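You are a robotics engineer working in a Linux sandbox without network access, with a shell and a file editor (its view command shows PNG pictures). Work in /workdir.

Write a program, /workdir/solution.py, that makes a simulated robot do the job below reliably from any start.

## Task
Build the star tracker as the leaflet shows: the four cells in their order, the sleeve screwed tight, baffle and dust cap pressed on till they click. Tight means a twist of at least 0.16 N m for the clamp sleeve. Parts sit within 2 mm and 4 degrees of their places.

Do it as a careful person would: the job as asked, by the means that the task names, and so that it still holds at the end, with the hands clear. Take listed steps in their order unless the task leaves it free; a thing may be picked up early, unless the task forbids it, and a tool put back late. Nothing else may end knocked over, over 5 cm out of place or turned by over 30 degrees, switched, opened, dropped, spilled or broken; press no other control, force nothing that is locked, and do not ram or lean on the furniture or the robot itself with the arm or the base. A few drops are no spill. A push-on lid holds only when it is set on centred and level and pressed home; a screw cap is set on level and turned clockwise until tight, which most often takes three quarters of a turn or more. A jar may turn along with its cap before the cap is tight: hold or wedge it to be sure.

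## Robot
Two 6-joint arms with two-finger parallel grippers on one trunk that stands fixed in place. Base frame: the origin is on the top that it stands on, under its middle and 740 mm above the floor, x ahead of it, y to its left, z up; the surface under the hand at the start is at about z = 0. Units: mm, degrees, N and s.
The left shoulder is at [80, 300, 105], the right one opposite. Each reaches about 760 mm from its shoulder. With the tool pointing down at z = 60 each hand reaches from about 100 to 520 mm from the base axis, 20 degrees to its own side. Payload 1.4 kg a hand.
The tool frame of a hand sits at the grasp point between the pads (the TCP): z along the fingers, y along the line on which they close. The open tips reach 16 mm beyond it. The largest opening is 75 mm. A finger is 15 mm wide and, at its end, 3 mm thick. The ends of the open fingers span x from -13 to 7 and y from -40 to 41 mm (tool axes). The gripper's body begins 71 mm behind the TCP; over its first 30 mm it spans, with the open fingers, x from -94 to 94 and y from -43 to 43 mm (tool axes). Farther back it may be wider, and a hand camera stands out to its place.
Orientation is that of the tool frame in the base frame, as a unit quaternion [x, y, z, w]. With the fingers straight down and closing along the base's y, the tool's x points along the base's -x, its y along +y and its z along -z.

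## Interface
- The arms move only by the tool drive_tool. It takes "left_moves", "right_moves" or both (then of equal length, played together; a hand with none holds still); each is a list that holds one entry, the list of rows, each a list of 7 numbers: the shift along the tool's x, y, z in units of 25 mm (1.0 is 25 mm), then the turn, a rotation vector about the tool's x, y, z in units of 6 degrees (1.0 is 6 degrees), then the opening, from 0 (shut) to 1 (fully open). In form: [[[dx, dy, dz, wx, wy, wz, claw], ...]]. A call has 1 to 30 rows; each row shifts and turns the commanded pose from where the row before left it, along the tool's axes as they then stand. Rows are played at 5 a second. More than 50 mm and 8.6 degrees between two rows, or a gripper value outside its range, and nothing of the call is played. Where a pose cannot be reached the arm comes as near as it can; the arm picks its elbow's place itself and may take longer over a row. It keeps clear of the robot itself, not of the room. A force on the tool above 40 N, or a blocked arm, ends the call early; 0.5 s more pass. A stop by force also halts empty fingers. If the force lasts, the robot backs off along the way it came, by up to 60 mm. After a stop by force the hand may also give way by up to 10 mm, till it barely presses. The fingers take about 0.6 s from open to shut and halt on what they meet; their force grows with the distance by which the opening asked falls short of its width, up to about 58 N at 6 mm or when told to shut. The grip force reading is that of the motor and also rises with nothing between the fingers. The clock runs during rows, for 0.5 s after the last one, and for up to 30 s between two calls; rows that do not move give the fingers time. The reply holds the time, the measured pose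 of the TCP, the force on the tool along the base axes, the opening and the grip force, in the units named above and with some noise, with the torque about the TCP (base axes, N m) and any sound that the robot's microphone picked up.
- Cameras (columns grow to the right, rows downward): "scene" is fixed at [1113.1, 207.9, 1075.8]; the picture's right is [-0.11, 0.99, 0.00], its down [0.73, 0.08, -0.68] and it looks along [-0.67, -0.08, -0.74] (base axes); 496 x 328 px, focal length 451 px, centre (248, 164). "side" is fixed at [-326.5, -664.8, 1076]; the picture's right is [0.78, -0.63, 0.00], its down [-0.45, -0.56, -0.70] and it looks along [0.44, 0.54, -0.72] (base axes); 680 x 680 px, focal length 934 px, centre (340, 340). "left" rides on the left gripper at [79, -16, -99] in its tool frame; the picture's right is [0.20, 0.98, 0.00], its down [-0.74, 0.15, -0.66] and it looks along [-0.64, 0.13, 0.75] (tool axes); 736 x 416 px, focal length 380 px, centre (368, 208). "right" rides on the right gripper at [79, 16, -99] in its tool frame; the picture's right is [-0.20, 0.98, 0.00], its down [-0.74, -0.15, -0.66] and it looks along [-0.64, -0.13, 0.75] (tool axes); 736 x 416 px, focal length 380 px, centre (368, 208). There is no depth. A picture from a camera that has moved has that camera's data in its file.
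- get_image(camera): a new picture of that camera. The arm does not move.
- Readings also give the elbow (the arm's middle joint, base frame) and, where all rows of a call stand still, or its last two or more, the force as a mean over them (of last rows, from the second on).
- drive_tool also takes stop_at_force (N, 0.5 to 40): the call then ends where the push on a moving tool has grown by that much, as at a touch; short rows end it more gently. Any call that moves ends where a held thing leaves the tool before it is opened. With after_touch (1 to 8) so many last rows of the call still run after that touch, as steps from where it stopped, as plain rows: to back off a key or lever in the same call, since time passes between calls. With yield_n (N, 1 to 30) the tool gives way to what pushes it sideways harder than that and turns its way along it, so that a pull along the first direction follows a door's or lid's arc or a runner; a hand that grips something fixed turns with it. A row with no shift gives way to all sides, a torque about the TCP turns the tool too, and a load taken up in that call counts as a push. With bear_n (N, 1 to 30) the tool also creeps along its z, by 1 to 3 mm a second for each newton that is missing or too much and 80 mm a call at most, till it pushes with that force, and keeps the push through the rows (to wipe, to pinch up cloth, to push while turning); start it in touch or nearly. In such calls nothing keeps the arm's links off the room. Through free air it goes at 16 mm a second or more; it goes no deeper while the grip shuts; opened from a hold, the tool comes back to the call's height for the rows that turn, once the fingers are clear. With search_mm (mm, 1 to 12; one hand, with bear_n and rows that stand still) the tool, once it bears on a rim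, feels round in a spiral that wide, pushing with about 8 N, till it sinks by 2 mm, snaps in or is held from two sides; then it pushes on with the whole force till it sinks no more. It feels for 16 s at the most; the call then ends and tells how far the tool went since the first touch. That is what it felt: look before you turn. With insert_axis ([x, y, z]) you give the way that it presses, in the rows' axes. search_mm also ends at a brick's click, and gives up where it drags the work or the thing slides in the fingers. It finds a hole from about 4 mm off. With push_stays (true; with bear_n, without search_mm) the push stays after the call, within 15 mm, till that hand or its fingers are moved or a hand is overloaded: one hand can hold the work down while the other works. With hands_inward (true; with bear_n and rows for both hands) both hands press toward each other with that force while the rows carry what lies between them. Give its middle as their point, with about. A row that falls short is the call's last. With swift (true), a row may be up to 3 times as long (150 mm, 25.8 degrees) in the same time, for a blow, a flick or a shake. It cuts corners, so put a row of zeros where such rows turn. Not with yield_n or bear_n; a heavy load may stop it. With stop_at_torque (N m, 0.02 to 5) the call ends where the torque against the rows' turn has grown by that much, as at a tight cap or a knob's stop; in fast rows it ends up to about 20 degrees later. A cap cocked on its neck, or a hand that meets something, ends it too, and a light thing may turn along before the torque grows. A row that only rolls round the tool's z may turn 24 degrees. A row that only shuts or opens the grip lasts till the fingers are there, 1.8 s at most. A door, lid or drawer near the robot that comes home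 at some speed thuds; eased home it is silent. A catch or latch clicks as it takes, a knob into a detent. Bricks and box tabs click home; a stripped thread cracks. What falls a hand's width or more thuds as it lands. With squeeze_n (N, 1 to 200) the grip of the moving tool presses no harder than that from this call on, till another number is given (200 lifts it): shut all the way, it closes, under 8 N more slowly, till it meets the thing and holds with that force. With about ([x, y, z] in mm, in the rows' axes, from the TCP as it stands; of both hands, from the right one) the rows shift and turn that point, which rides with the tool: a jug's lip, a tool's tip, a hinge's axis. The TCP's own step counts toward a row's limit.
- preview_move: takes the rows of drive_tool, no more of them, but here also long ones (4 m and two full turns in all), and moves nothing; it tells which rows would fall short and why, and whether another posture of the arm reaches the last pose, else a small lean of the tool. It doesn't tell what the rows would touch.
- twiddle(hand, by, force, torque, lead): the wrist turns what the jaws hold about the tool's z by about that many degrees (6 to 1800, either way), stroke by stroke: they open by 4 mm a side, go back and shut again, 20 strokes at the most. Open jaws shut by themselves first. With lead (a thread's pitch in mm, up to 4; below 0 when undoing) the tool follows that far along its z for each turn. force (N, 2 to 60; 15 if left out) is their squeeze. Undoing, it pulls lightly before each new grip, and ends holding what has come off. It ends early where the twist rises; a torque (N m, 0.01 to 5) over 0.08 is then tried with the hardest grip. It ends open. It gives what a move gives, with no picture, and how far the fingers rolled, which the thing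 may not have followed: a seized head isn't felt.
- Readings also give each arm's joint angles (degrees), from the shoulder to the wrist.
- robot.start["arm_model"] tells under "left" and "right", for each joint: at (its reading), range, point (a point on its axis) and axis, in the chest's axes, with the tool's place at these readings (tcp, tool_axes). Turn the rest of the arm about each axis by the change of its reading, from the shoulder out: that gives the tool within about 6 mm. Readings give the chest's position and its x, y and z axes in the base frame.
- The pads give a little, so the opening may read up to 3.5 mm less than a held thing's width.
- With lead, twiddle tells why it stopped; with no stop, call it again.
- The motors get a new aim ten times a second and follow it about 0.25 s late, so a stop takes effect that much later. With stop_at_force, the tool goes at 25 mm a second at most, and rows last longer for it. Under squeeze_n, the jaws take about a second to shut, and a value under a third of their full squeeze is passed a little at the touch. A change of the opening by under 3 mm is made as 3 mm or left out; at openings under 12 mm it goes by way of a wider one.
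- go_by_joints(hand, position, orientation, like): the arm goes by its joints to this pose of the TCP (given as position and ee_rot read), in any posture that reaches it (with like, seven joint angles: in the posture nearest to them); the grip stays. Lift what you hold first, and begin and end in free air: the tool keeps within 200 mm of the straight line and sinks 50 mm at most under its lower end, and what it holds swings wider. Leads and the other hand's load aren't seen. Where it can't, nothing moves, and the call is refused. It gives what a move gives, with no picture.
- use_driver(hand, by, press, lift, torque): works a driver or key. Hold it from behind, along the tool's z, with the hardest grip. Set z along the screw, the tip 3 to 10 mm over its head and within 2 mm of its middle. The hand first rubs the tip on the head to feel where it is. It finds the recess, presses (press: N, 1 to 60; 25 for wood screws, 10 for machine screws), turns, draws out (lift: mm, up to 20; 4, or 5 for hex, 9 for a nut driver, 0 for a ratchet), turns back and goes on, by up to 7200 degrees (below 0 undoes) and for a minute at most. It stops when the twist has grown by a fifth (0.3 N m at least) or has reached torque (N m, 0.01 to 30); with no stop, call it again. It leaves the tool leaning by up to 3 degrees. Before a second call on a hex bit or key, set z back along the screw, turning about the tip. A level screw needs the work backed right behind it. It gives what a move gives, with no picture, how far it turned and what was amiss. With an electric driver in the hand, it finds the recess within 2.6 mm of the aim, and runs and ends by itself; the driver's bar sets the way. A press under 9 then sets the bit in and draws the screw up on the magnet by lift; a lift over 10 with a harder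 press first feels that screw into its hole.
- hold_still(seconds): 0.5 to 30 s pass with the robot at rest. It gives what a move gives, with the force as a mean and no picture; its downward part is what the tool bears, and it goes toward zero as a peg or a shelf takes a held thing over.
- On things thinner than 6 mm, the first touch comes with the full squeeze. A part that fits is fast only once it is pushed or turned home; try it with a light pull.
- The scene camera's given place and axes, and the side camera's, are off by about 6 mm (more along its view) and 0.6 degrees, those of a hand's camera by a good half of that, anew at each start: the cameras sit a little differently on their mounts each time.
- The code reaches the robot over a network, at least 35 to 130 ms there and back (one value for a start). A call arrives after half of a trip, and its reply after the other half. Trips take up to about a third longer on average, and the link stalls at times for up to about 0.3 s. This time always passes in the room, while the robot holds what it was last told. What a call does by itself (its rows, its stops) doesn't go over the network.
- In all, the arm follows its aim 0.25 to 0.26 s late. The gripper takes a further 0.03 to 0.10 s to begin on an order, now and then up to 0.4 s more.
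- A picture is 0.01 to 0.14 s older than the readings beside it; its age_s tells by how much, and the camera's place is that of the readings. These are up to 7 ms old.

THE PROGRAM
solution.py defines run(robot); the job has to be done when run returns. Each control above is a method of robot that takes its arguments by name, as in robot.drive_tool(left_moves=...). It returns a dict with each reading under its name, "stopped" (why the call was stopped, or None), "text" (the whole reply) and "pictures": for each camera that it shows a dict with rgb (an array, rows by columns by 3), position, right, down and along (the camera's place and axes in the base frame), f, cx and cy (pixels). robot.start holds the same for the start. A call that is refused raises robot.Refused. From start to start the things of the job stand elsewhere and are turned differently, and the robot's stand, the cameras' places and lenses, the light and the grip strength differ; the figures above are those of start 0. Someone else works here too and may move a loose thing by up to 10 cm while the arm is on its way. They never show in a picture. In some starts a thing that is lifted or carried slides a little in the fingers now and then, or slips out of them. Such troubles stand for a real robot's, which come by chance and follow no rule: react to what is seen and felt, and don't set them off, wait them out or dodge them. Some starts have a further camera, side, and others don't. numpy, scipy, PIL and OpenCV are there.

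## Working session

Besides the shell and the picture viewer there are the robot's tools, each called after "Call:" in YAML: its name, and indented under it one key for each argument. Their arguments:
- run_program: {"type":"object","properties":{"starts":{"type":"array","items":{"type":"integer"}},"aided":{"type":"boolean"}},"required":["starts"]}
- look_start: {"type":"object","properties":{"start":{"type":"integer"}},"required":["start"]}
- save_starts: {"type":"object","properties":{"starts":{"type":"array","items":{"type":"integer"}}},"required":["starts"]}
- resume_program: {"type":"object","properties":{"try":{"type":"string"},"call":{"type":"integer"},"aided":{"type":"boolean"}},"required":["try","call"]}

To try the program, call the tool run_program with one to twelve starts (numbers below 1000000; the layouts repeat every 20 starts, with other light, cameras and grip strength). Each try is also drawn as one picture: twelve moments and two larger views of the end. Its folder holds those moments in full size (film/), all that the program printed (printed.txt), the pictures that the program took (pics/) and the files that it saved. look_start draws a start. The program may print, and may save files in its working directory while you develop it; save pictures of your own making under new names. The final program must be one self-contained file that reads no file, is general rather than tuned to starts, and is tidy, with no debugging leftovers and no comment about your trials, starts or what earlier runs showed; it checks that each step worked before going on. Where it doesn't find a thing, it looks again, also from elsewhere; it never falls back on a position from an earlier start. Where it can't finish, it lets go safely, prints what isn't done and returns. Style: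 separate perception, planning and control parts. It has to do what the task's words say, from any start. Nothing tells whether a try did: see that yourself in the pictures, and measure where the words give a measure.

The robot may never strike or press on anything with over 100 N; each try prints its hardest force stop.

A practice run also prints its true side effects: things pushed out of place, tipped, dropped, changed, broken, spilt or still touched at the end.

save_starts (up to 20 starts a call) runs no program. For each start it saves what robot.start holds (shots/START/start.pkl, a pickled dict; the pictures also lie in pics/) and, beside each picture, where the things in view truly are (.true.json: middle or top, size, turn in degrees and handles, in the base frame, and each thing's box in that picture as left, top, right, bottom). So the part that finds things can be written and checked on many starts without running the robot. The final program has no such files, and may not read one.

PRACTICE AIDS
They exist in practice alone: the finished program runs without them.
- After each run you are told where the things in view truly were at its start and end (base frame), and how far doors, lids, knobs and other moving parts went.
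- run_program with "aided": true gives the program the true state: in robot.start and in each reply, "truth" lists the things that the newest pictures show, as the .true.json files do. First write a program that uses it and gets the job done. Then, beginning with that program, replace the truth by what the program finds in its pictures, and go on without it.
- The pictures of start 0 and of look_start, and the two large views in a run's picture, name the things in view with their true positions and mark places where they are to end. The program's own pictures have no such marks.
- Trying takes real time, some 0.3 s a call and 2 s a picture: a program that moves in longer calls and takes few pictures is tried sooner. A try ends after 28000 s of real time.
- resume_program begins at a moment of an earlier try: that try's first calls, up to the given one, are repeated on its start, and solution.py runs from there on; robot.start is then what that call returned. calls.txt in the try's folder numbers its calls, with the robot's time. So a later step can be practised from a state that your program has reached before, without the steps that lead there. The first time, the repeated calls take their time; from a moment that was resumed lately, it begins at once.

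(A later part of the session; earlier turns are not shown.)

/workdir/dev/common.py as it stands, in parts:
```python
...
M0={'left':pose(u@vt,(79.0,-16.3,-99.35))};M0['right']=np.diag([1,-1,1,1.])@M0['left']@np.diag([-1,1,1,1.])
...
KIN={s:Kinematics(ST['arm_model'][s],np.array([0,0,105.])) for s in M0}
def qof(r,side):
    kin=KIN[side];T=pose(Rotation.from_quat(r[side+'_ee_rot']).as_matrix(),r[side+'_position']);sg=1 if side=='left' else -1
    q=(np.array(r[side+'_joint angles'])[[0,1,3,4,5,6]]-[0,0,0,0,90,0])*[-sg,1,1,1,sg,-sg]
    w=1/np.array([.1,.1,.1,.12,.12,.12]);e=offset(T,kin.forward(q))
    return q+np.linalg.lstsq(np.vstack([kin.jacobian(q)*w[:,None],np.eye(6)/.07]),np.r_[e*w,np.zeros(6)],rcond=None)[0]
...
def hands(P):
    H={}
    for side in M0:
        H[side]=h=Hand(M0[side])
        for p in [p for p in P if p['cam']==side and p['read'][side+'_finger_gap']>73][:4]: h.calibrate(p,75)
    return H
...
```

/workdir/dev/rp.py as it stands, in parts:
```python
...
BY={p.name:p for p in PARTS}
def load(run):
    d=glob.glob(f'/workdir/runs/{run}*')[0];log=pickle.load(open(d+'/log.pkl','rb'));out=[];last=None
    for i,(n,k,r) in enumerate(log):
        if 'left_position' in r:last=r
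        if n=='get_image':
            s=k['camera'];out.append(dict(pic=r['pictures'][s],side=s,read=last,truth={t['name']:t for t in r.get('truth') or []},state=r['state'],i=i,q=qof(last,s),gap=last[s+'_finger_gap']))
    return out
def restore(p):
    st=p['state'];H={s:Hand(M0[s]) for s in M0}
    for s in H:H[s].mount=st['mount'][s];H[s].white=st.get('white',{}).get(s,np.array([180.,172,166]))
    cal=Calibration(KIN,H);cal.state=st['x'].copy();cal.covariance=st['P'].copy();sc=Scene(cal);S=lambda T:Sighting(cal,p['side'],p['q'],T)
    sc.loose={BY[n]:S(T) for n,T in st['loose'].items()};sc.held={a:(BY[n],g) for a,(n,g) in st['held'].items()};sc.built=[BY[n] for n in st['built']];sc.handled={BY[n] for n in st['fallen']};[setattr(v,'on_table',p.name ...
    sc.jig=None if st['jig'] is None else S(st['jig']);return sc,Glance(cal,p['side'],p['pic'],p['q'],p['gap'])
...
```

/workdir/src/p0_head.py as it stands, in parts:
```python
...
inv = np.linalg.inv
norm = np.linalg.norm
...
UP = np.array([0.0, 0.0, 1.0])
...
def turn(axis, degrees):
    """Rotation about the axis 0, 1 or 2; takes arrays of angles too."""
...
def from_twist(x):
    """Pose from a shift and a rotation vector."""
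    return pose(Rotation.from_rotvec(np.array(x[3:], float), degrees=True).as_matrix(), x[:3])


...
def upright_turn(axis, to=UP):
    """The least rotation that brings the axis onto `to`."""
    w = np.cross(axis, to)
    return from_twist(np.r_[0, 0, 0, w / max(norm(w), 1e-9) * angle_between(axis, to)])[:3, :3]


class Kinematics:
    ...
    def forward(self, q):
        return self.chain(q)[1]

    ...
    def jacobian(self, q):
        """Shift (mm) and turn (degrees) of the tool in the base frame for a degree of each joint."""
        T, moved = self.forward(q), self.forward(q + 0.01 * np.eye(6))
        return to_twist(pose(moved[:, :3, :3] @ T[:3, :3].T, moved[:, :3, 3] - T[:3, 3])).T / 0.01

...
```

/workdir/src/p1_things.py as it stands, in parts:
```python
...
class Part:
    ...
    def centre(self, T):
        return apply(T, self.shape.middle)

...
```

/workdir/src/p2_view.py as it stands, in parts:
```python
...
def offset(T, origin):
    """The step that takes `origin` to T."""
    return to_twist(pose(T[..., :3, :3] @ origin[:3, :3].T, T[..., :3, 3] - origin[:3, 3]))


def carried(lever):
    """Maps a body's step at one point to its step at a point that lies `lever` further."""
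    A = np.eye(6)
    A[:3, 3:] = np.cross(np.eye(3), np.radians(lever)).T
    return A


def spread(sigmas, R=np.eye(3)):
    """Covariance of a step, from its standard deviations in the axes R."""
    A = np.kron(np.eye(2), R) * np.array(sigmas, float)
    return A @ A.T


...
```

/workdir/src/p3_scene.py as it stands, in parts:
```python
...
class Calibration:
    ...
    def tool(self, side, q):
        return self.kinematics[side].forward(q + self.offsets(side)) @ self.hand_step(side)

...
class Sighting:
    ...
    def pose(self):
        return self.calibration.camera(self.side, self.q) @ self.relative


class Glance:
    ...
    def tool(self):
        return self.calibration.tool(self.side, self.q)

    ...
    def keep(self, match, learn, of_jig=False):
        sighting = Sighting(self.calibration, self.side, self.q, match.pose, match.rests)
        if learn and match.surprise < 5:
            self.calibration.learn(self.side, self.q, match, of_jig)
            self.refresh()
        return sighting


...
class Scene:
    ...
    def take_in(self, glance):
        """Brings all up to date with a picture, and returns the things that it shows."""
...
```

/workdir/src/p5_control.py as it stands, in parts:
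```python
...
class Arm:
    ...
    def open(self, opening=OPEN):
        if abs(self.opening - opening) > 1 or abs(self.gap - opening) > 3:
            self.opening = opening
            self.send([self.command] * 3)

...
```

View /workdir/dev/v/a.png

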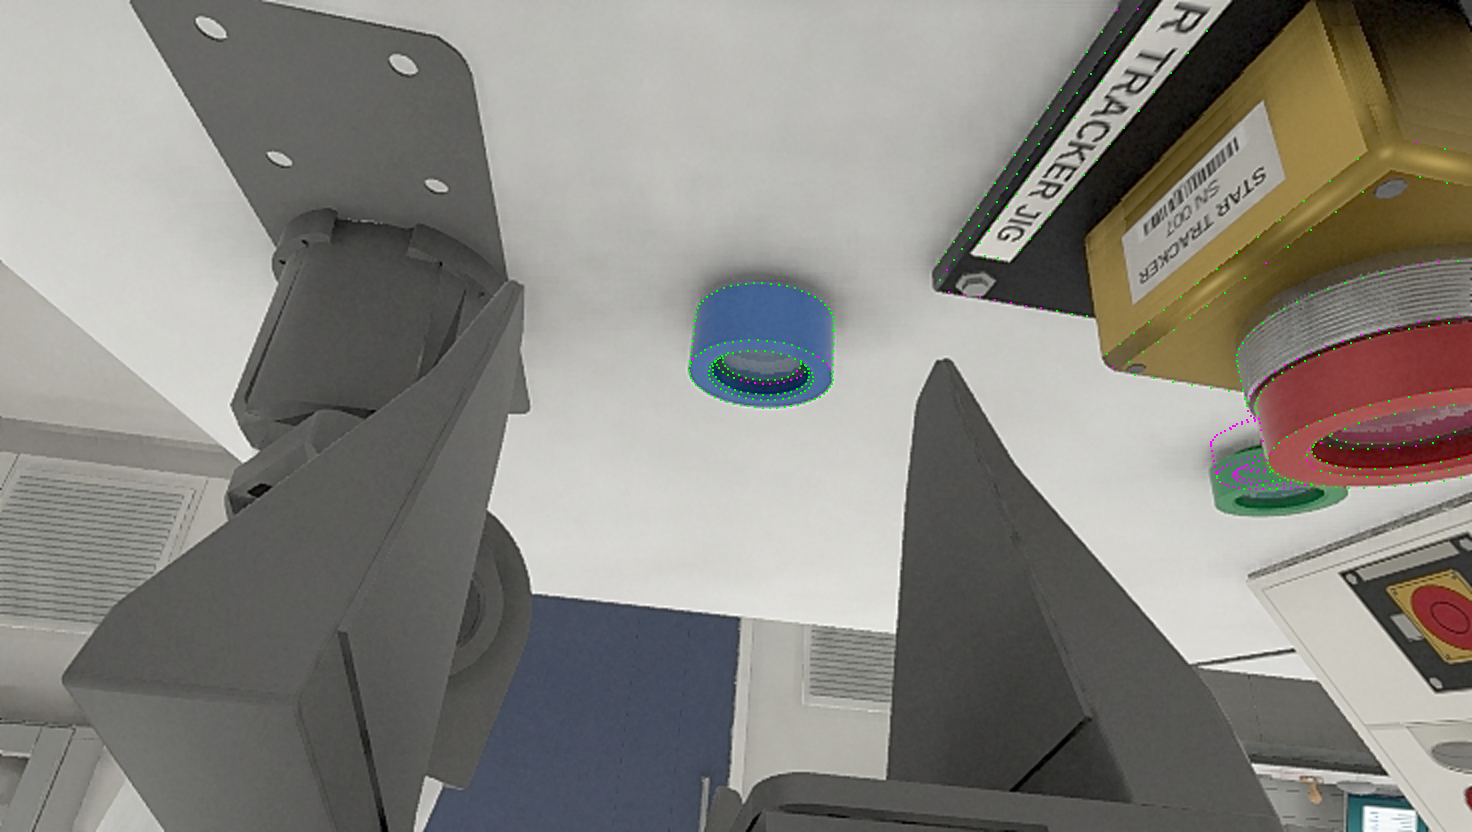

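```bash
cd /workdir/dev; export OMP_NUM_THREADS=1 OPENBLAS_NUM_THREADS=1; cat > t51.py <<'E'
# collect sightings with truth
from rp import *
import io,contextlib
def collect(run):
    P=load(run);out=[];log=pickle.load(open(glob.glob(f'/workdir/runs/{run}*')[0]+'/log.pkl','rb'))
    qs={s:[] for s in M0}
    for i,(n,k,r) in enumerate(log):
        if 'left_position' in r:
            for s in M0: qs[s].append((i,qof(r,s)))
    first=[p for p in P if p['state']['jig'] is not None][0]['state'];lastq=np.zeros(6)
    for i,p in enumerate(P):
        if p['state']['jig'] is None: p['state']=first
        if np.abs(p['q']-lastq).max()<1.5: continue
        lastq=p['q'];sc,g=restore(p);obs=[];keep=g.keep
        def k2(m,learn,of_jig=False):
            C=g.view.camera;A=np.kron(np.eye(2),C[:3,:3]);name='jig' if of_jig else None
            if not of_jig:
                if not m.rests: return keep(m,learn,of_jig)
                c=[(norm(np.array(t['centre'][:2])-BY[n].centre(m.pose)[:2]),n) for n,t in p['truth'].items() if n in BY];name=min(c)[1] if c and min(c)[0]<15 else None
            if name and name!='clamp sleeve' and m.quality>.6: obs.append((name,inv(C)@m.pose,A.T@m.information@A,None if of_jig else p['truth'][name]['centre']))
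            return keep(m,learn,of_jig)
        g.keep=k2
        with contextlib.redirect_stdout(io.StringIO()): sc.take_in(g)
        h=[q for j,q in qs[p['side']] if j<p['i']];w=np.zeros(6)
        for a,b in zip(h,h[1:]): w=np.where(np.abs(b-a)>.25,np.sign(b-a),w)
        out.append(dict(i=i,side=p['side'],q=p['q'],ways=w,obs=obs,mount=sc.calibration.hands[p['side']].mount,held=p['state']['held'].get(p['side'],[None])[0],x=p['state']['x']))
    return out
import os
D=pickle.load(open('sag.pkl','rb')) if os.path.exists('sag.pkl') else {}
for run in sys.argv[1:]: D[run]=collect(run);print(run,len(D[run]),sum(len(d['obs']) for d in D[run]))
pickle.dump(D,open('sag.pkl','wb'))
E
time python3 t51.py 024_start41 024_start42 024_start44 024_start52 023_start41
cat > t52.py <<'E'
from rp import *
np.set_printoptions(precision=2)
D=pickle.load(open('sag.pkl','rb'))
sin=lambda a:np.sin(np.radians(a))
def feats(d,names):
    q=d['q'];k=KIN[d['side']];fl=q[1]+q[2]+k.fore_bend;pi=q[1]+q[2]+q[3];F={}
    e=np.eye(6)
    F['2u']=e[1]*sin(q[1]);F['2f']=e[1]*(sin(fl)-.7);F['2p']=e[1]*sin(pi);F['3f']=e[2]*(sin(fl)-.7);F['3p']=e[2]*sin(pi);F['4p']=e[3]*sin(pi);F['5y']=e[4]*sin(q[4])
    for j in range(6): F[f'w{j+1}']=e[j]*d['ways'][j];F[f'g{j+1}']=e[j]*(q[j]-[0,20,100,50,0,0][j])/100
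    F['load']=(e[1]+e[2])*(d['held']=='clamp sleeve')
    return np.array([F[n] for n in names]).reshape(-1,6).T
def solve(names,per=0,verbose=False,skip=None):
    runs=list(D);n=len(names);W=27+2*n*(per>0);x=np.zeros(n+W*len(runs));sig=np.r_[np.full(n,5.),np.tile(np.r_[np.tile([1.5,1.5,1,2,2,2,.8,.8,.8,.3,.3,.3],2),999,999,99,np.full(W-27,per)],len(runs))]
    for r,run in enumerate(runs): x[n+W*r+24:n+W*r+27]=D[run][-1]['x'][24:27]
    x0=x.copy()
    for it in range(3):
        H=np.diag(1/sig**2);b=-(x-x0)/sig**2;res=[]
        for r,run in enumerate(runs):
            o=n+W*r
            for d in D[run]:
                if not d['obs']: continue
                si=d['side']=='right';a=o+12*si;F=feats(d,names);c=x[:n]+(x[o+27+n*si:o+27+n*si+n] if per else 0)
                q=d['q']+x[a:a+6]+F@c;k=KIN[d['side']];tool=k.forward(q)@from_twist(x[a+6:a+12]);C=tool@d['mount'];Jq=k.jacobian(q)
                As=[];es=[];Cs=[];Ls=[]
                for name,rel,I,cen in d['obs']:
                    T=C@rel;R=np.kron(np.eye(2),C[:3,:3]);I=R@I@R.T
                    E=pose(turn(2,x[o+26]),(x[o+24],x[o+25],0)) if name=='jig' else pose(T[:3,:3]@inv(upright_turn(UP,T[:3,2])@np.eye(3)).T*0+upright_turn(T[:3,2])@T[:3,:3],(cen[0],cen[1],0))
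                    L=carried(T[:3,3]-tool[:3,3]);A=np.zeros((6,len(x)));A[:,a:a+6]=-L@Jq;A[:,a+6:a+12]=-L@np.kron(np.eye(2),tool[:3,:3]);A[:,:n]=-L@Jq@F
                    if per: A[:,o+27+n*si:o+27+n*si+n]=A[:,:n]
                    if name=='jig':A[[0,1,5],o+24:o+27]=np.eye(3)
                    As.append(A);es.append(offset(T,E));Cs.append(inv(I/4+np.eye(6)*1e-4)+np.diag([.1,.1,.02,0,0,0]));Ls.append(carried(T[:3,3]-C[:3,3]))
                from scipy.linalg import block_diag
                A=np.vstack(As);e=np.concatenate(es);L=np.vstack(Ls);S0=spread([.5]*3+[.12]*3);S=block_diag(*Cs)+L@S0@L.T;Si=inv(S);chi=e@Si@e
                w=1/(1+chi/len(e)/9)
                if skip!=(run,d['i']): H+=w*A.T@Si@A;b+=w*A.T@Si@e
                Ci=inv(block_diag(*Cs));cam=np.linalg.solve(L.T@Ci@L+inv(S0*100),L.T@Ci@e);res.append((chi/len(e),run[-2:],d['i'],*(carried(tool[:3,3]-C[:3,3])@cam)))
        x+=np.linalg.solve(H,b)
    R=np.array([r[3:] for r in res]);print(names,'chi',np.mean([min(r[0],9) for r in res]).round(3),'mad',1.48*np.median(np.abs(R),0));print('   ',x[:n],np.sqrt(np.diag(inv(H)))[:n])
    if verbose:
        for r in sorted(res,reverse=True)[:6]: print('    ',np.round(r[0],1),r[1:3],np.array(r[3:]))
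        for r,run in enumerate(runs): print(run,x[n+W*r:n+W*r+6],x[n+W*r+12:n+W*r+18],x[n+W*r+24:n+W*(r+1)])
if __name__=='__main__':
    solve([],verbose=True);solve(['2u'],verbose=True);solve(['2u','2f','3f']);solve(['2u','2f','2p','3f','3p','4p','5y','load']);solve(['2u','2f','3f']+[f'w{j}' for j in range(1,7)]);solve(['2u','2f','3f']+[f'g{j}' for j in range(1,7)])
E
python3 t52.py
```

```text
024_start41 54 77
024_start42 82 114
024_start44 19 45
024_start52 64 76
023_start41 59 74
[] chi 2.247 mad [1.46 1.09 1.21 0.23 0.23 0.23]
    [] []
     20.1 ('42', 20) [-3.11 -5.71  2.   -0.67  0.63 -0.24]
     18.2 ('41', 42) [-5.23 -4.54  0.22 -0.18  0.36 -0.54]
     17.0 ('41', 1) [-5.47  2.91 -1.61  0.36  0.69  0.27]
     16.5 ('41', 6) [-5.36 -4.76  0.79 -0.47  0.38 -0.35]
     15.8 ('41', 0) [-5.65  0.73 -1.53  0.06  0.82 -0.53]
     15.6 ('41', 31) [-4.75 -4.49  0.9  -0.11  0.33 -0.54]
024_start41 [ 0.66  0.71  0.28  0.89 -0.14 -2.08] [-1.38  1.35 -0.58  1.87  1.03 -0.66] [279.73 -79.7    0.  ]
024_start42 [-0.82 -0.37  0.58 -1.52 -0.31  1.11] [-0.69  1.84 -1.23  2.16 -1.22 -2.85] [230.03 -30.14  -0.1 ]
024_start44 [ 0.27  1.19 -1.2   0.87 -0.79 -1.39] [-0.15 -0.02  0.02 -0.22  0.48 -1.52] [ 280.15 -179.81   -0.12]
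024_start52 [-0.48  1.09 -0.8   1.35  2.66 -2.3 ] [-0.45 -0.11  0.11  0.03  1.93 -0.52] [280.09 -80.11   0.04]
023_start41 [ 0.73  1.27 -0.16  1.01 -1.11 -1.95] [-1.24  1.19 -0.45  1.92  0.39 -0.46] [279.47 -79.63  -0.03]
['2u'] chi 2.242 mad [1.45 1.09 1.24 0.22 0.23 0.23]
    [0.12] [0.04]
     20.3 ('42', 20) [-3.11 -5.75  2.07 -0.68  0.62 -0.24]
     18.2 ('41', 42) [-5.25 -4.56  0.22 -0.17  0.34 -0.55]
     16.6 ('41', 1) [-5.49  2.91 -1.46  0.38  0.66  0.26]
     16.5 ('41', 6) [-5.36 -4.75  0.74 -0.47  0.37 -0.35]
     15.7 ('41', 31) [-4.77 -4.53  0.89 -0.1   0.31 -0.55]
     15.7 ('41', 0) [-5.66  0.73 -1.47  0.08  0.79 -0.54]
024_start41 [ 0.66  0.63  0.31  0.88 -0.13 -2.09] [-1.38  1.23 -0.45  1.8   1.05 -0.67] [279.71 -79.72   0.01]
024_start42 [-0.81 -0.39  0.6  -1.53 -0.31  1.11] [-0.69  1.81 -1.23  2.16 -1.22 -2.85] [230.03 -30.14  -0.1 ]
024_start44 [ 0.27  1.09 -1.1   0.82 -0.8  -1.4 ] [-0.15  0.    0.02 -0.22  0.49 -1.52] [ 280.15 -179.81   -0.12]
024_start52 [-0.49  1.08 -0.8   1.35  2.68 -2.3 ] [-0.47 -0.15  0.14  0.03  1.97 -0.53] [280.06 -80.1    0.04]
023_start41 [ 0.73  1.13 -0.04  0.93 -1.1  -1.95] [-1.25  1.09 -0.35  1.86  0.41 -0.46] [279.46 -79.66  -0.03]
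['2u', '2f', '3f'] chi 2.227 mad [1.42 1.09 1.22 0.21 0.23 0.23]
    [0.1  1.54 1.4 ] [0.04 0.63 0.53]
['2u', '2f', '2p', '3f', '3p', '4p', '5y', 'load'] chi 2.028 mad [1.09 1.27 1.17 0.23 0.23 0.2 ]
    [ 0.24  2.86 -0.58  0.6   0.94  0.36 -0.31  0.08] [0.05 0.67 0.12 0.54 0.17 0.15 0.08 0.02]
['2u', '2f', '3f', 'w1', 'w2', 'w3', 'w4', 'w5', 'w6'] chi 2.008 mad [1.2  0.97 1.18 0.23 0.26 0.15]
    [ 0.11  1.45  1.4  -0.17 -0.03 -0.07 -0.06 -0.1  -0.03] [0.05 0.63 0.52 0.01 0.01 0.01 0.01 0.01 0.02]
['2u', '2f', '3f', 'g1', 'g2', 'g3', 'g4', 'g5', 'g6'] chi 2.048 mad [1.37 1.09 1.16 0.23 0.24 0.22]
    [-5.74  2.57  0.4  -0.3   9.34 -0.61 -1.23 -0.4  -0.19] [0.92 0.66 0.53 0.05 1.54 0.08 0.09 0.13 0.05]
real	2m34.531s
user	2m33.388s
sys	0m0.233s
```

```bash
cd /workdir/dev; export OMP_NUM_THREADS=1 OPENBLAS_NUM_THREADS=1; python3 - <<'E'
s=open('t52.py').read()
s=s.replace("res.append((chi/len(e),run[-2:],d['i'],","res.append((chi/len(e),run,(d['i'],[(o[0],x_.round(1).tolist()) for o,x_ in zip(d['obs'],es)],d['q'].round().tolist()),")
s=s[:s.index("if __name__")]+"solve(['2u','2f','3f']+[f'w{j}' for j in range(1,7)],verbose=True)\n"
s=s.replace("[:6]: print('    ',np.round(r[0],1),r[1:3],np.array(r[3:]))","[:14]: print('    ',np.round(r[0],1),r[1:3])")
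open('t53.py','w').write(s)
E
python3 t53.py | cut -c1-330
```

```text
['2u', '2f', '3f', 'w1', 'w2', 'w3', 'w4', 'w5', 'w6'] chi 2.008 mad [1.2  0.97 1.18 0.23 0.26 0.15]
    [ 0.11  1.45  1.4  -0.17 -0.03 -0.07 -0.06 -0.1  -0.03] [0.05 0.63 0.52 0.01 0.01 0.01 0.01 0.01 0.02]
     22.9 ('024_start42', (20, [('filter cell', [-5.7, -7.4, 3.9, -0.4, 1.1, -0.0])], [4.0, -19.0, 114.0, 78.0, -18.0, 68.0]))
     19.9 ('024_start41', (1, [('dust cap', [-7.6, 4.7, -3.0, 0.0, 0.3, 0.0])], [15.0, -16.0, 110.0, 79.0, -0.0, 0.0]))
     16.4 ('023_start41', (6, [('thin lens cell', [-6.3, -5.7, -0.3, 0.2, -0.0, -0.0])], [-15.0, -16.0, 110.0, 79.0, 0.0, -0.0]))
     14.4 ('023_start41', (42, [('thin lens cell', [-5.2, -4.1, 0.9, -0.2, 0.2, 0.0])], [6.0, -16.0, 133.0, 47.0, -5.0, 19.0]))
     13.1 ('024_start41', (32, [('thin lens cell', [-5.2, -3.5, 1.1, -0.0, 0.2, 0.0])], [5.0, -16.0, 134.0, 47.0, -5.0, 19.0]))
     12.4 ('024_start41', (6, [('thin lens cell', [-5.6, -5.1, 0.6, 0.1, -0.2, -0.0])], [-15.0, -16.0, 111.0, 79.0, 0.0, -0.0]))
     12.0 ('024_start41', (0, [('dust cap', [-8.0, 1.9, -2.6, 0.1, 0.6, -0.0])], [30.0, -16.0, 111.0, 85.0, -3.0, 85.0]))
     11.6 ('024_start42', (70, [('light baffle', [-3.8, 5.1, 3.2, 0.0, -0.3, -0.0]), ('dust cap', [-1.4, 7.1, 6.0, 0.4, -0.2, -0.0])], [79.0, -22.0, 135.0, 53.0, 19.0, -54.0]))
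     11.5 ('023_start41', (41, [('thin lens cell', [-4.9, -3.9, 1.2, -0.2, 0.2, -0.0])], [6.0, -19.0, 128.0, 54.0, -5.0, 20.0]))
     11.5 ('023_start41', (17, [('thick lens cell', [-1.2, -4.4, -3.6, 0.0, -0.1, 0.0])], [28.0, 18.0, 93.0, 53.0, 1.0, -4.0]))
     11.4 ('024_start41', (11, [('filter cell', [2.6, -3.7, 3.2, -0.7, 0.0, -0.0])], [-83.0, 34.0, 74.0, 56.0, -1.0, 10.0]))
     11.4 ('024_start42', (71, [('dust cap', [-2.1, 7.3, 5.6, 0.4, 0.1, -0.0])], [81.0, -22.0, 131.0, 56.0, 19.0, -50.0]))
     11.1 ('024_start41', (31, [('thin lens cell', [-4.7, -3.8, 1.1, 0.2, 0.2, 0.0])], [6.0, -18.0, 128.0, 54.0, -5.0, 19.0]))
     10.3 ('024_start42', (7, [('jig', [-5.0, -5.3, -0.6, -0.6, 0.6, 0.2])], [30.0, -15.0, 110.0, 79.0, 0.0, 1.0]))
024_start41 [ 0.68  0.23 -0.26  1.01 -0.18 -2.01] [-1.32  0.8  -0.83  1.84  1.01 -0.7 ] [279.78 -79.65  -0.  ]
024_start42 [-0.9  -0.88  0.32 -1.49 -0.29  1.2 ] [-0.68  1.47 -1.58  2.17 -1.17 -2.86] [229.99 -29.96  -0.1 ]
024_start44 [ 0.02  0.69 -1.59  0.8  -0.65 -1.54] [-0.18 -0.5  -0.34 -0.09  0.54 -1.62] [ 280.08 -179.81   -0.09]
024_start52 [-0.43  0.75 -1.25  1.32  2.64 -2.33] [-0.57 -0.59 -0.17  0.05  2.   -0.6 ] [280.03 -80.09   0.08]
023_start41 [ 0.99  0.79 -0.58  1.13 -1.18 -1.82] [-1.24  0.7  -0.75  1.8   0.46 -0.53] [279.53 -79.64  -0.03]
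```

```bash
cd /workdir/dev; export OMP_NUM_THREADS=1 OPENBLAS_NUM_THREADS=1; cat > t54.py <<'E'
from rp import *
from scipy.linalg import block_diag
import copy
np.set_printoptions(precision=2)
D=pickle.load(open('sag.pkl','rb'))
sin=lambda a:np.sin(np.radians(a))
NAMES=['o1','o2','o3','o4','o5','o6','hx','hy','hz','ha','hb','hc','bx','by','bz','ba','bb','lu','lf','lw','sx','2u','2f','3f','4p']+[f'w{j}' for j in range(1,7)]+[f'g{j}' for j in range(1,7)]+[f's{j}' for j in range(1,7)]+[f'c{j}' for j in range(1,7)]
IX={n:i for i,n in enumerate(NAMES)};N=len(NAMES)
def fwd(d,p):
    k=copy.copy(KIN[d['side']]);q=d['q'];fl=q[1]+q[2]+k.fore_bend
    k.upper=k.upper+p[17];k.fore=k.fore+p[18];k.wrist=k.wrist+p[19];k.shoulder=k.shoulder+[p[20],0,0]
    q2=q+p[:6]+np.r_[0,p[21]*sin(q[1])+p[22]*(sin(fl)-.7),p[23]*(sin(fl)-.7),p[24]*sin(q[1:4].sum()),0,0]+p[25:31]*d['ways']+p[31:37]*(q-[0,20,100,50,0,0])/100+p[37:43]*sin(2*q)+p[43:49]*sin(2*q+90)
    return pose(p=k.foot)@from_twist(np.r_[p[12:17],0])@pose(p=-k.foot)@k.forward(q2)@from_twist(p[6:12])
for run in D:
    for d in D[run]:
        T=fwd(d,np.zeros(N));d['J']=np.array([offset(fwd(d,1e-3*e),T)/1e-3 for e in np.eye(N)]).T
BASE=dict(zip(NAMES[:12],[1.5,1.5,1,2,2,2,.8,.8,.8,.3,.3,.3]))
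def solve(per,glob={},verbose=0,S0=spread([.5]*3+[.12]*3)):
    per={**BASE,**per};runs=list(D);pi=[IX[n] for n in per];gi=[IX[n] for n in glob];n=len(gi);m=len(pi);W=2*m+3;x=np.zeros(n+W*len(runs))
    sig=np.r_[list(glob.values()),np.tile(np.r_[list(per.values())*2,999,999,99],len(runs))]
    for r,run in enumerate(runs): x[n+W*r+2*m:n+W*(r+1)]=D[run][-1]['x'][24:27]
    x0=x.copy()
    for it in range(3):
        H=np.diag(1/sig**2);b=-(x-x0)/sig**2;res=[]
        for r,run in enumerate(runs):
            o=n+W*r;j=o+2*m
            for d in D[run]:
                if not d['obs']: continue
                a=o+m*(d['side']=='right');p=np.zeros(N);p[pi]+=x[a:a+m];p[gi]+=x[:n];tool=fwd(d,p);C=tool@d['mount'];As=[];es=[];Cs=[];Ls=[]
                for name,rel,I,cen in d['obs']:
                    T=C@rel;R=np.kron(np.eye(2),C[:3,:3]);I=R@I@R.T
                    E=pose(turn(2,x[j+2]),(x[j],x[j+1],0)) if name=='jig' else pose(upright_turn(T[:3,2])@T[:3,:3],(cen[0],cen[1],0))
                    L=carried(T[:3,3]-tool[:3,3]);A=np.zeros((6,len(x)));A[:,a:a+m]=-L@d['J'][:,pi];A[:,:n]=-L@d['J'][:,gi]
                    if name=='jig':A[[0,1,5],j:j+3]=np.eye(3)
                    As.append(A);es.append(offset(T,E));Cs.append(inv(I/4+np.eye(6)*1e-4)+np.diag([.1,.1,.02,0,0,0]));Ls.append(carried(T[:3,3]-C[:3,3]))
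                A=np.vstack(As);e=np.concatenate(es);L=np.vstack(Ls);Si=inv(block_diag(*Cs)+L@S0@L.T);chi=e@Si@e;w=1/(1+chi/len(e)/9)
                H+=w*A.T@Si@A;b+=w*A.T@Si@e;res.append((chi/len(e),run,d['i'],[(o_[0],x_.round(1).tolist()) for o_,x_ in zip(d['obs'],es)]))
        x+=np.linalg.solve(H,b)
    c=np.array([r[0] for r in res]);print(list(per)[12:],'chi',c.mean().round(3),np.percentile(c,[50,90,100]),'prior',(((x-x0)/sig)**2).sum().round(),dict(zip(glob,x[:n].round(2).tolist())))
    if verbose:
        for r,run in enumerate(runs):
            for s in(0,1): print('  ',run,x[n+W*r+m*s:n+W*r+m*s+m][[*range(6),*range(12,m)]])
        for r in sorted(res,reverse=True)[:verbose]: print('    ',r)
if __name__=='__main__':
    solve({});solve(dict(bx=3,by=3,bz=3),verbose=1);solve(dict(ba=.5,bb=.5),verbose=1);solve(dict(lu=3,lf=3,lw=3,sx=3),verbose=1);solve({f'g{j}':2 for j in range(1,7)},verbose=1);solve(dict(hx=4,hy=4,hz=4,ha=1,hb=1,hc=1))
E
time python3 t54.py | cut -c1-250
```

```text
[] chi 2.599 [ 1.21  6.74 19.94] prior 161.0 {}
['bx', 'by', 'bz'] chi 1.119 [0.85 2.18 7.47] prior 200.0 {}
   024_start41 [ 0.1   0.7   0.94  0.2  -0.08 -2.55  3.87  2.59  3.3 ]
   024_start41 [-0.49  0.54 -0.38  2.61  1.04  0.36  9.93 -2.47 -2.85]
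   024_start42 [-0.12  0.11  0.16 -1.62 -0.39  1.51 -4.4   0.67 -0.45]
   024_start42 [ 0.17 -0.01  0.66  2.07 -1.15 -2.12 10.16  3.47 -1.59]
   024_start44 [ 0.46  1.57 -1.47  0.54 -1.29 -1.13 -1.28  4.07  0.7 ]
   024_start44 [-0.05  0.11 -0.64  0.3   0.54 -1.48 -1.14 -1.01 -2.6 ]
   024_start52 [-0.95  0.52 -0.3   1.47  2.63 -2.55  4.89  0.39 -0.7 ]
   024_start52 [-0.31  0.1  -0.31  0.21  1.94 -0.33 -0.97 -2.52 -1.62]
   023_start41 [ 0.18  1.07  0.01  1.07 -1.02 -2.68  6.37  3.39  1.35]
   023_start41 [-0.28  0.38 -0.22  2.66  0.7   0.5  10.23 -2.38 -2.77]
     (np.float64(7.470443602371142), '024_start41', 0, [('dust cap', [-5.4, 0.9, -3.6, -0.1, 1.0, -0.0])])
['ba', 'bb'] chi 2.199 [ 1.    5.64 20.5 ] prior 171.0 {}
   024_start41 [ 1.11  0.94  0.31  0.85 -0.82 -1.95  0.26 -0.84]
   024_start41 [-1.35  0.68 -0.33  1.81  1.01 -0.6  -0.55  0.01]
   024_start42 [-0.38  0.08  0.77 -1.75 -0.79  1.33 -0.16 -0.91]
   024_start42 [-0.75  0.37 -0.75  2.03 -0.99 -2.86 -0.89  0.62]
   024_start44 [ 0.45  0.73 -0.04  0.01 -0.98 -1.54  0.32 -1.17]
   024_start44 [-0.18  0.63  0.   -0.42  0.5  -1.51  0.01 -0.71]
   024_start52 [-0.41 -0.03 -0.38  1.27  2.54 -2.3   0.75  0.07]
   024_start52 [-0.51  0.51  0.05 -0.22  1.92 -0.48 -0.2  -0.75]
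   023_start41 [ 0.79  1.28  0.33  0.48 -1.14 -1.93  0.11 -0.89]
   023_start41 [-1.3   0.66 -0.3   1.92  0.49 -0.45 -0.46 -0.01]
     (np.float64(20.49873504075614), '024_start42', 20, [('filter cell', [-5.6, -5.6, 5.1, -1.0, 0.7, 0.0])])
['lu', 'lf', 'lw', 'sx'] chi 2.032 [ 1.11  5.27 14.29] prior 187.0 {}
   024_start41 [ 0.69  1.25  1.2  -0.59 -0.15 -2.09 -1.63  2.86 -9.47 -3.47]
   024_start41 [-1.4   1.24 -1.05  2.63  1.04 -0.66 -4.46 -3.24 -3.26  5.65]
   024_start42 [-0.72  0.82  0.23 -2.48 -0.34  1.1   2.37 -1.09 -3.38 -4.76]
   024_start42 [-0.7   0.21  1.21  1.46 -1.24 -2.85  1.79  2.22 -1.29  6.61]
   024_start44 [ 0.26  1.95 -0.97 -1.02 -0.78 -1.4   1.66 -3.75 -3.53 -5.4 ]
   024_start44 [-0.11 -0.19 -0.22  0.18  0.46 -1.54 -4.6   0.58 -3.16 -0.7 ]
   024_start52 [-0.35  1.07 -0.84  1.33  2.7  -2.33 -1.73  1.17 -5.    0.42]
   024_start52 [-0.45 -0.25  0.47 -0.08  1.89 -0.51  0.73  0.44 -0.48  1.11]
   023_start41 [ 0.77  1.4   1.06 -0.49 -1.   -1.95 -1.91  4.24 -9.43 -4.78]
   023_start41 [-1.26  1.32 -1.05  2.33  0.48 -0.47 -4.3  -2.82 -3.8   2.87]
     (np.float64(14.293443567406058), '023_start41', 6, [('thin lens cell', [-4.5, -6.4, -0.3, 0.1, -0.0, 0.0])])
['g1', 'g2', 'g3', 'g4', 'g5', 'g6'] chi 1.717 [ 0.96  4.67 12.46] prior 132.0 {}
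   024_start41 [ 0.52  0.7   0.01  1.95 -0.18 -2.09 -0.28  0.56 -0.25 -4.37 -0.49 -0.44]
   024_start41 [-0.58  0.76 -0.43  2.08  0.77 -0.5  -1.1  -1.22 -2.01 -1.25 -1.3  -0.79]
   024_start42 [-0.26 -0.26  0.41 -1.07 -0.52  1.24  0.64  1.37  0.17 -0.71 -0.68  0.11]
   024_start42 [ 0.19  1.63 -1.37  2.43 -0.98 -2.98 -2.   -2.01  0.43 -1.47 -0.69  0.21]
   024_start44 [ 0.63  0.18 -0.1  -0.03 -1.14 -1.41  0.38  1.26 -1.54  1.4  -0.9   1.98]
   024_start44 [-0.22 -0.36  0.15  0.12  0.53 -1.54  0.53 -0.73 -0.96 -0.82 -0.74  0.11]
   024_start52 [-0.89  0.89 -0.72  1.22  2.86 -2.32 -0.71 -0.65 -0.54 -0.77  0.39 -0.31]
   024_start52 [-0.62 -0.11  0.05  0.14  1.86 -0.4   0.75 -0.04  0.13  0.02  0.39  0.27]
   023_start41 [ 0.48  0.91 -0.19  2.38 -0.81 -2.01 -0.31  0.36 -0.19 -4.95 -0.94 -0.69]
   023_start41 [-0.41  0.64 -0.35  2.02  0.31 -0.35 -1.27 -1.12 -2.   -1.35  0.18 -0.32]
     (np.float64(12.457080637324111), '024_start42', 7, [('jig', [-7.3, -2.3, -1.8, -0.7, 0.8, 0.8])])
[] chi 2.466 [ 1.2   5.63 18.37] prior 49.0 {}
real	0m4.892s
user	0m4.832s
sys	0m0.052s
```

```bash
cd /workdir/dev; export OMP_NUM_THREADS=1 OPENBLAS_NUM_THREADS=1; cat > t55.py <<'E'
from t54 import *
B=dict(bx=6,by=6,bz=4);S=spread([.3]*3+[.08]*3)
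f=lambda *a,**k:solve(*a,**k,S0=S)
f(B,verbose=3)
f({**B,'ba':.5,'bb':.5},verbose=1)
f({**B,**dict(lu=2,lf=2,lw=2,sx=2)})
f(B,dict(lu=3,lf=3,lw=3,sx=3,hx=3,hy=3,hz=3,ha=1,hb=1,hc=1))
f(B,{'2u':3,'2f':3,'3f':3,'4p':3})
Wd={f'w{j}':1 for j in range(1,7)}
f(B,Wd)
f({**B,**{k:.1 for k in Wd}},Wd)
f({**B,**{f'g{j}':1 for j in range(1,7)}},Wd)
f({**B,**{f'{c}{j}':.3 for j in range(1,7) for c in 'sc'}},Wd)
f({**B,'ba':.5,'bb':.5},{**Wd,'2u':3,'2f':3,'3f':3,'4p':3},verbose=5)
f({**B,'ba':.5,'bb':.5,**dict(lu=2,lf=2,lw=2,sx=2)},{**Wd,'2u':3,'2f':3,'3f':3,'4p':3})
E
time python3 t55.py | cut -c1-250
```

```text
['bx', 'by', 'bz'] chi 1.739 [ 1.27  3.32 12.62] prior 194.0 {}
   024_start41 [ 0.08  0.77  1.26 -0.08 -0.24 -2.59  4.83  2.78  4.72]
   024_start41 [-0.47  0.59 -0.57  2.76  1.07  0.41 10.49 -2.63 -3.96]
   024_start42 [-0.17  0.16  0.12 -1.59 -0.42  1.48 -3.92  0.78 -0.74]
   024_start42 [ 0.22 -0.06  0.75  2.1  -1.1  -2.09 11.04  3.69 -1.67]
   024_start44 [ 0.45  1.75 -1.77  0.78 -1.49 -1.09  0.    4.93  0.6 ]
   024_start44 [-0.02  0.07 -0.58  0.27  0.57 -1.43 -0.79 -1.25 -2.81]
   024_start52 [-1.03  0.55 -0.28  1.48  2.64 -2.6   5.53  0.64 -0.66]
   024_start52 [-0.32  0.15 -0.43  0.27  2.06 -0.33 -0.59 -3.07 -2.36]
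   023_start41 [ 0.15  1.09  0.19  0.88 -1.02 -2.76  7.18  3.55  2.32]
   023_start41 [-0.29  0.44 -0.35  2.8   0.79  0.53 10.79 -2.62 -3.55]
     (np.float64(12.624716630762832), '024_start42', 81, [('dust cap', [-1.1, 2.4, 3.0, 0.6, -0.0, -0.0])])
     (np.float64(9.109003076599704), '024_start42', 7, [('jig', [-3.3, -1.1, -3.3, -0.6, 0.5, 0.3])])
     (np.float64(8.921334157490572), '024_start41', 0, [('dust cap', [-4.0, 0.2, -3.1, -0.3, 1.0, -0.0])])
['bx', 'by', 'bz', 'ba', 'bb'] chi 0.861 [0.71 1.66 5.41] prior 155.0 {}
   024_start41 [ 0.23  0.72  0.45  0.84 -0.82 -2.76  7.05  3.61 -0.68  0.35 -1.15]
   024_start41 [-0.36  0.53  0.16  2.17  1.    0.62 11.55 -2.35 -3.82 -0.15 -1.04]
   024_start42 [ 0.13  0.15  0.43 -1.81 -0.76  1.6  -3.9   0.63 -0.42  0.09 -0.64]
   024_start42 [ 0.19 -0.39  0.7   2.28 -0.31 -2.03 13.56  1.7  -2.76 -0.63 -0.71]
   024_start44 [ 0.59  0.89 -0.32 -0.18 -1.4  -1.3  -0.83  3.68  0.87  0.47 -1.01]
   024_start44 [-0.02  0.59 -0.49  0.08  0.53 -1.38 -0.07 -1.03 -3.11 -0.01 -0.72]
   024_start52 [-0.88  0.18 -0.2   1.58  2.48 -2.6   5.25  0.08 -2.47  0.25 -0.44]
   024_start52 [-0.35  0.74 -0.37 -0.04  1.95 -0.24 -0.05 -2.62 -2.09 -0.24 -0.78]
   023_start41 [ 0.09  1.07  0.15  0.9  -1.   -2.81  7.44  3.56 -0.74  0.06 -1.08]
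   023_start41 [-0.32  0.63  0.22  2.3   0.93  0.66 11.87 -2.56 -3.03 -0.04 -1.08]
     (np.float64(5.40661309989622), '024_start42', 87, [('jig', [-0.9, 0.6, -2.7, -0.3, 0.2, -0.1])])
['bx', 'by', 'bz', 'lu', 'lf', 'lw', 'sx'] chi 1.485 [1.11 2.92 8.43] prior 211.0 {}
['bx', 'by', 'bz'] chi 1.52 [1.2  3.03 7.86] prior 114.0 {'lu': 1.31, 'lf': -0.61, 'lw': -4.46, 'sx': -0.99, 'hx': 1.72, 'hy': -0.64, 'hz': -0.93, 'ha': 0.07, 'hb': -0.05, 'hc': -0.78}
['bx', 'by', 'bz'] chi 1.399 [1.1  2.93 7.08] prior 132.0 {'2u': 0.45, '2f': 4.98, '3f': -0.33, '4p': 1.0}
['bx', 'by', 'bz'] chi 1.45 [0.95 3.03 9.57] prior 183.0 {'w1': -0.14, 'w2': -0.02, 'w3': -0.05, 'w4': -0.05, 'w5': -0.11, 'w6': -0.03}
['bx', 'by', 'bz', 'w1', 'w2', 'w3', 'w4', 'w5', 'w6'] chi 1.3 [ 0.82  2.81 12.16] prior 194.0 {'w1': -0.13, 'w2': -0.01, 'w3': -0.06, 'w4': -0.06, 'w5': -0.11, 'w6': -0.01}
['bx', 'by', 'bz', 'g1', 'g2', 'g3', 'g4', 'g5', 'g6'] chi 1.1 [0.73 2.44 7.68] prior 157.0 {'w1': -0.12, 'w2': -0.04, 'w3': -0.05, 'w4': -0.03, 'w5': -0.13, 'w6': -0.01}
['bx', 'by', 'bz', 's1', 'c1', 's2', 'c2', 's3', 'c3', 's4', 'c4', 's5', 'c5', 's6', 'c6'] chi 0.98 [0.65 2.08 7.  ] prior 187.0 {'w1': -0.13, 'w2': -0.04, 'w3': -0.04, 'w4': -0.03, 'w5': -0.14, 'w6': -0.04}
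['bx', 'by', 'bz', 'ba', 'bb'] chi 0.504 [0.35 1.12 3.79] prior 92.0 {'w1': -0.12, 'w2': -0.03, 'w3': -0.03, 'w4': -0.04, 'w5': -0.12, 'w6': -0.05, '2u': 0.29, '2f': 2.23, '3f': 0.25, '4p': 0.72}
   024_start41 [ 0.34 -0.13  0.32  0.89 -0.83 -2.65  6.63  2.8  -1.09  0.32 -1.18]
   024_start41 [-0.26 -0.46  0.16  2.26  0.88  0.56 11.44 -1.62 -3.14 -0.07 -0.82]
   024_start42 [ 0.06 -0.47  0.36 -1.73 -0.58  1.6  -3.75  0.15  0.53 -0.08 -0.65]
   024_start42 [ 0.26 -0.68  0.64  2.23 -0.46 -1.95 13.57  2.3  -2.24 -0.25 -0.77]
   024_start44 [ 0.35 -0.   -0.4  -0.26 -1.34 -1.41 -0.97  3.02  0.6   0.39 -0.84]
   024_start44 [-0.16  0.14 -0.33 -0.11  0.55 -1.61 -0.02  0.04 -1.19  0.11 -0.86]
   024_start52 [-0.7  -0.44 -0.54  1.63  2.51 -2.67  5.09 -0.58 -4.    0.02 -0.53]
   024_start52 [-0.45 -0.08 -0.26 -0.13  2.1  -0.34  0.08 -2.72 -1.28 -0.17 -0.77]
   023_start41 [ 0.32  0.12  0.4   0.75 -1.02 -2.65  7.01  2.92 -0.08  0.02 -1.04]
   023_start41 [-0.24 -0.4   0.18  2.27  0.84  0.58 11.77 -1.74 -2.67 -0.01 -0.82]
     (np.float64(3.7878051087719773), '024_start41', 11, [('filter cell', [2.4, -0.3, -0.7, 0.1, -0.2, -0.0])])
     (np.float64(2.5282560946585813), '023_start41', 10, [('filter cell', [2.1, -0.4, -0.6, 0.3, -0.4, 0.0])])
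     (np.float64(2.0723251900158752), '024_start42', 86, [('jig', [1.4, -1.4, -1.6, -0.4, -0.0, -0.2])])
     (np.float64(2.0328747623918786), '024_start41', 10, [('jig', [2.9, 0.4, -0.7, 0.4, -0.5, 0.4]), ('filter cell', [2.0, -0.7, -1.0, 0.2, -0.4, -0.0])])
     (np.float64(1.6495743267835639), '024_start42', 83, [('jig', [1.0, -1.6, -1.4, -0.4, -0.0, -0.2])])
['bx', 'by', 'bz', 'ba', 'bb', 'lu', 'lf', 'lw', 'sx'] chi 0.478 [0.32 1.1  3.63] prior 97.0 {'w1': -0.12, 'w2': -0.03, 'w3': -0.03, 'w4': -0.04, 'w5': -0.12, 'w6': -0.05, '2u': 0.29, '2f': 2.57, '3f': 0.28, '4p': 0.7}
real	0m7.352s
user	0m7.288s
sys	0m0.042s
```

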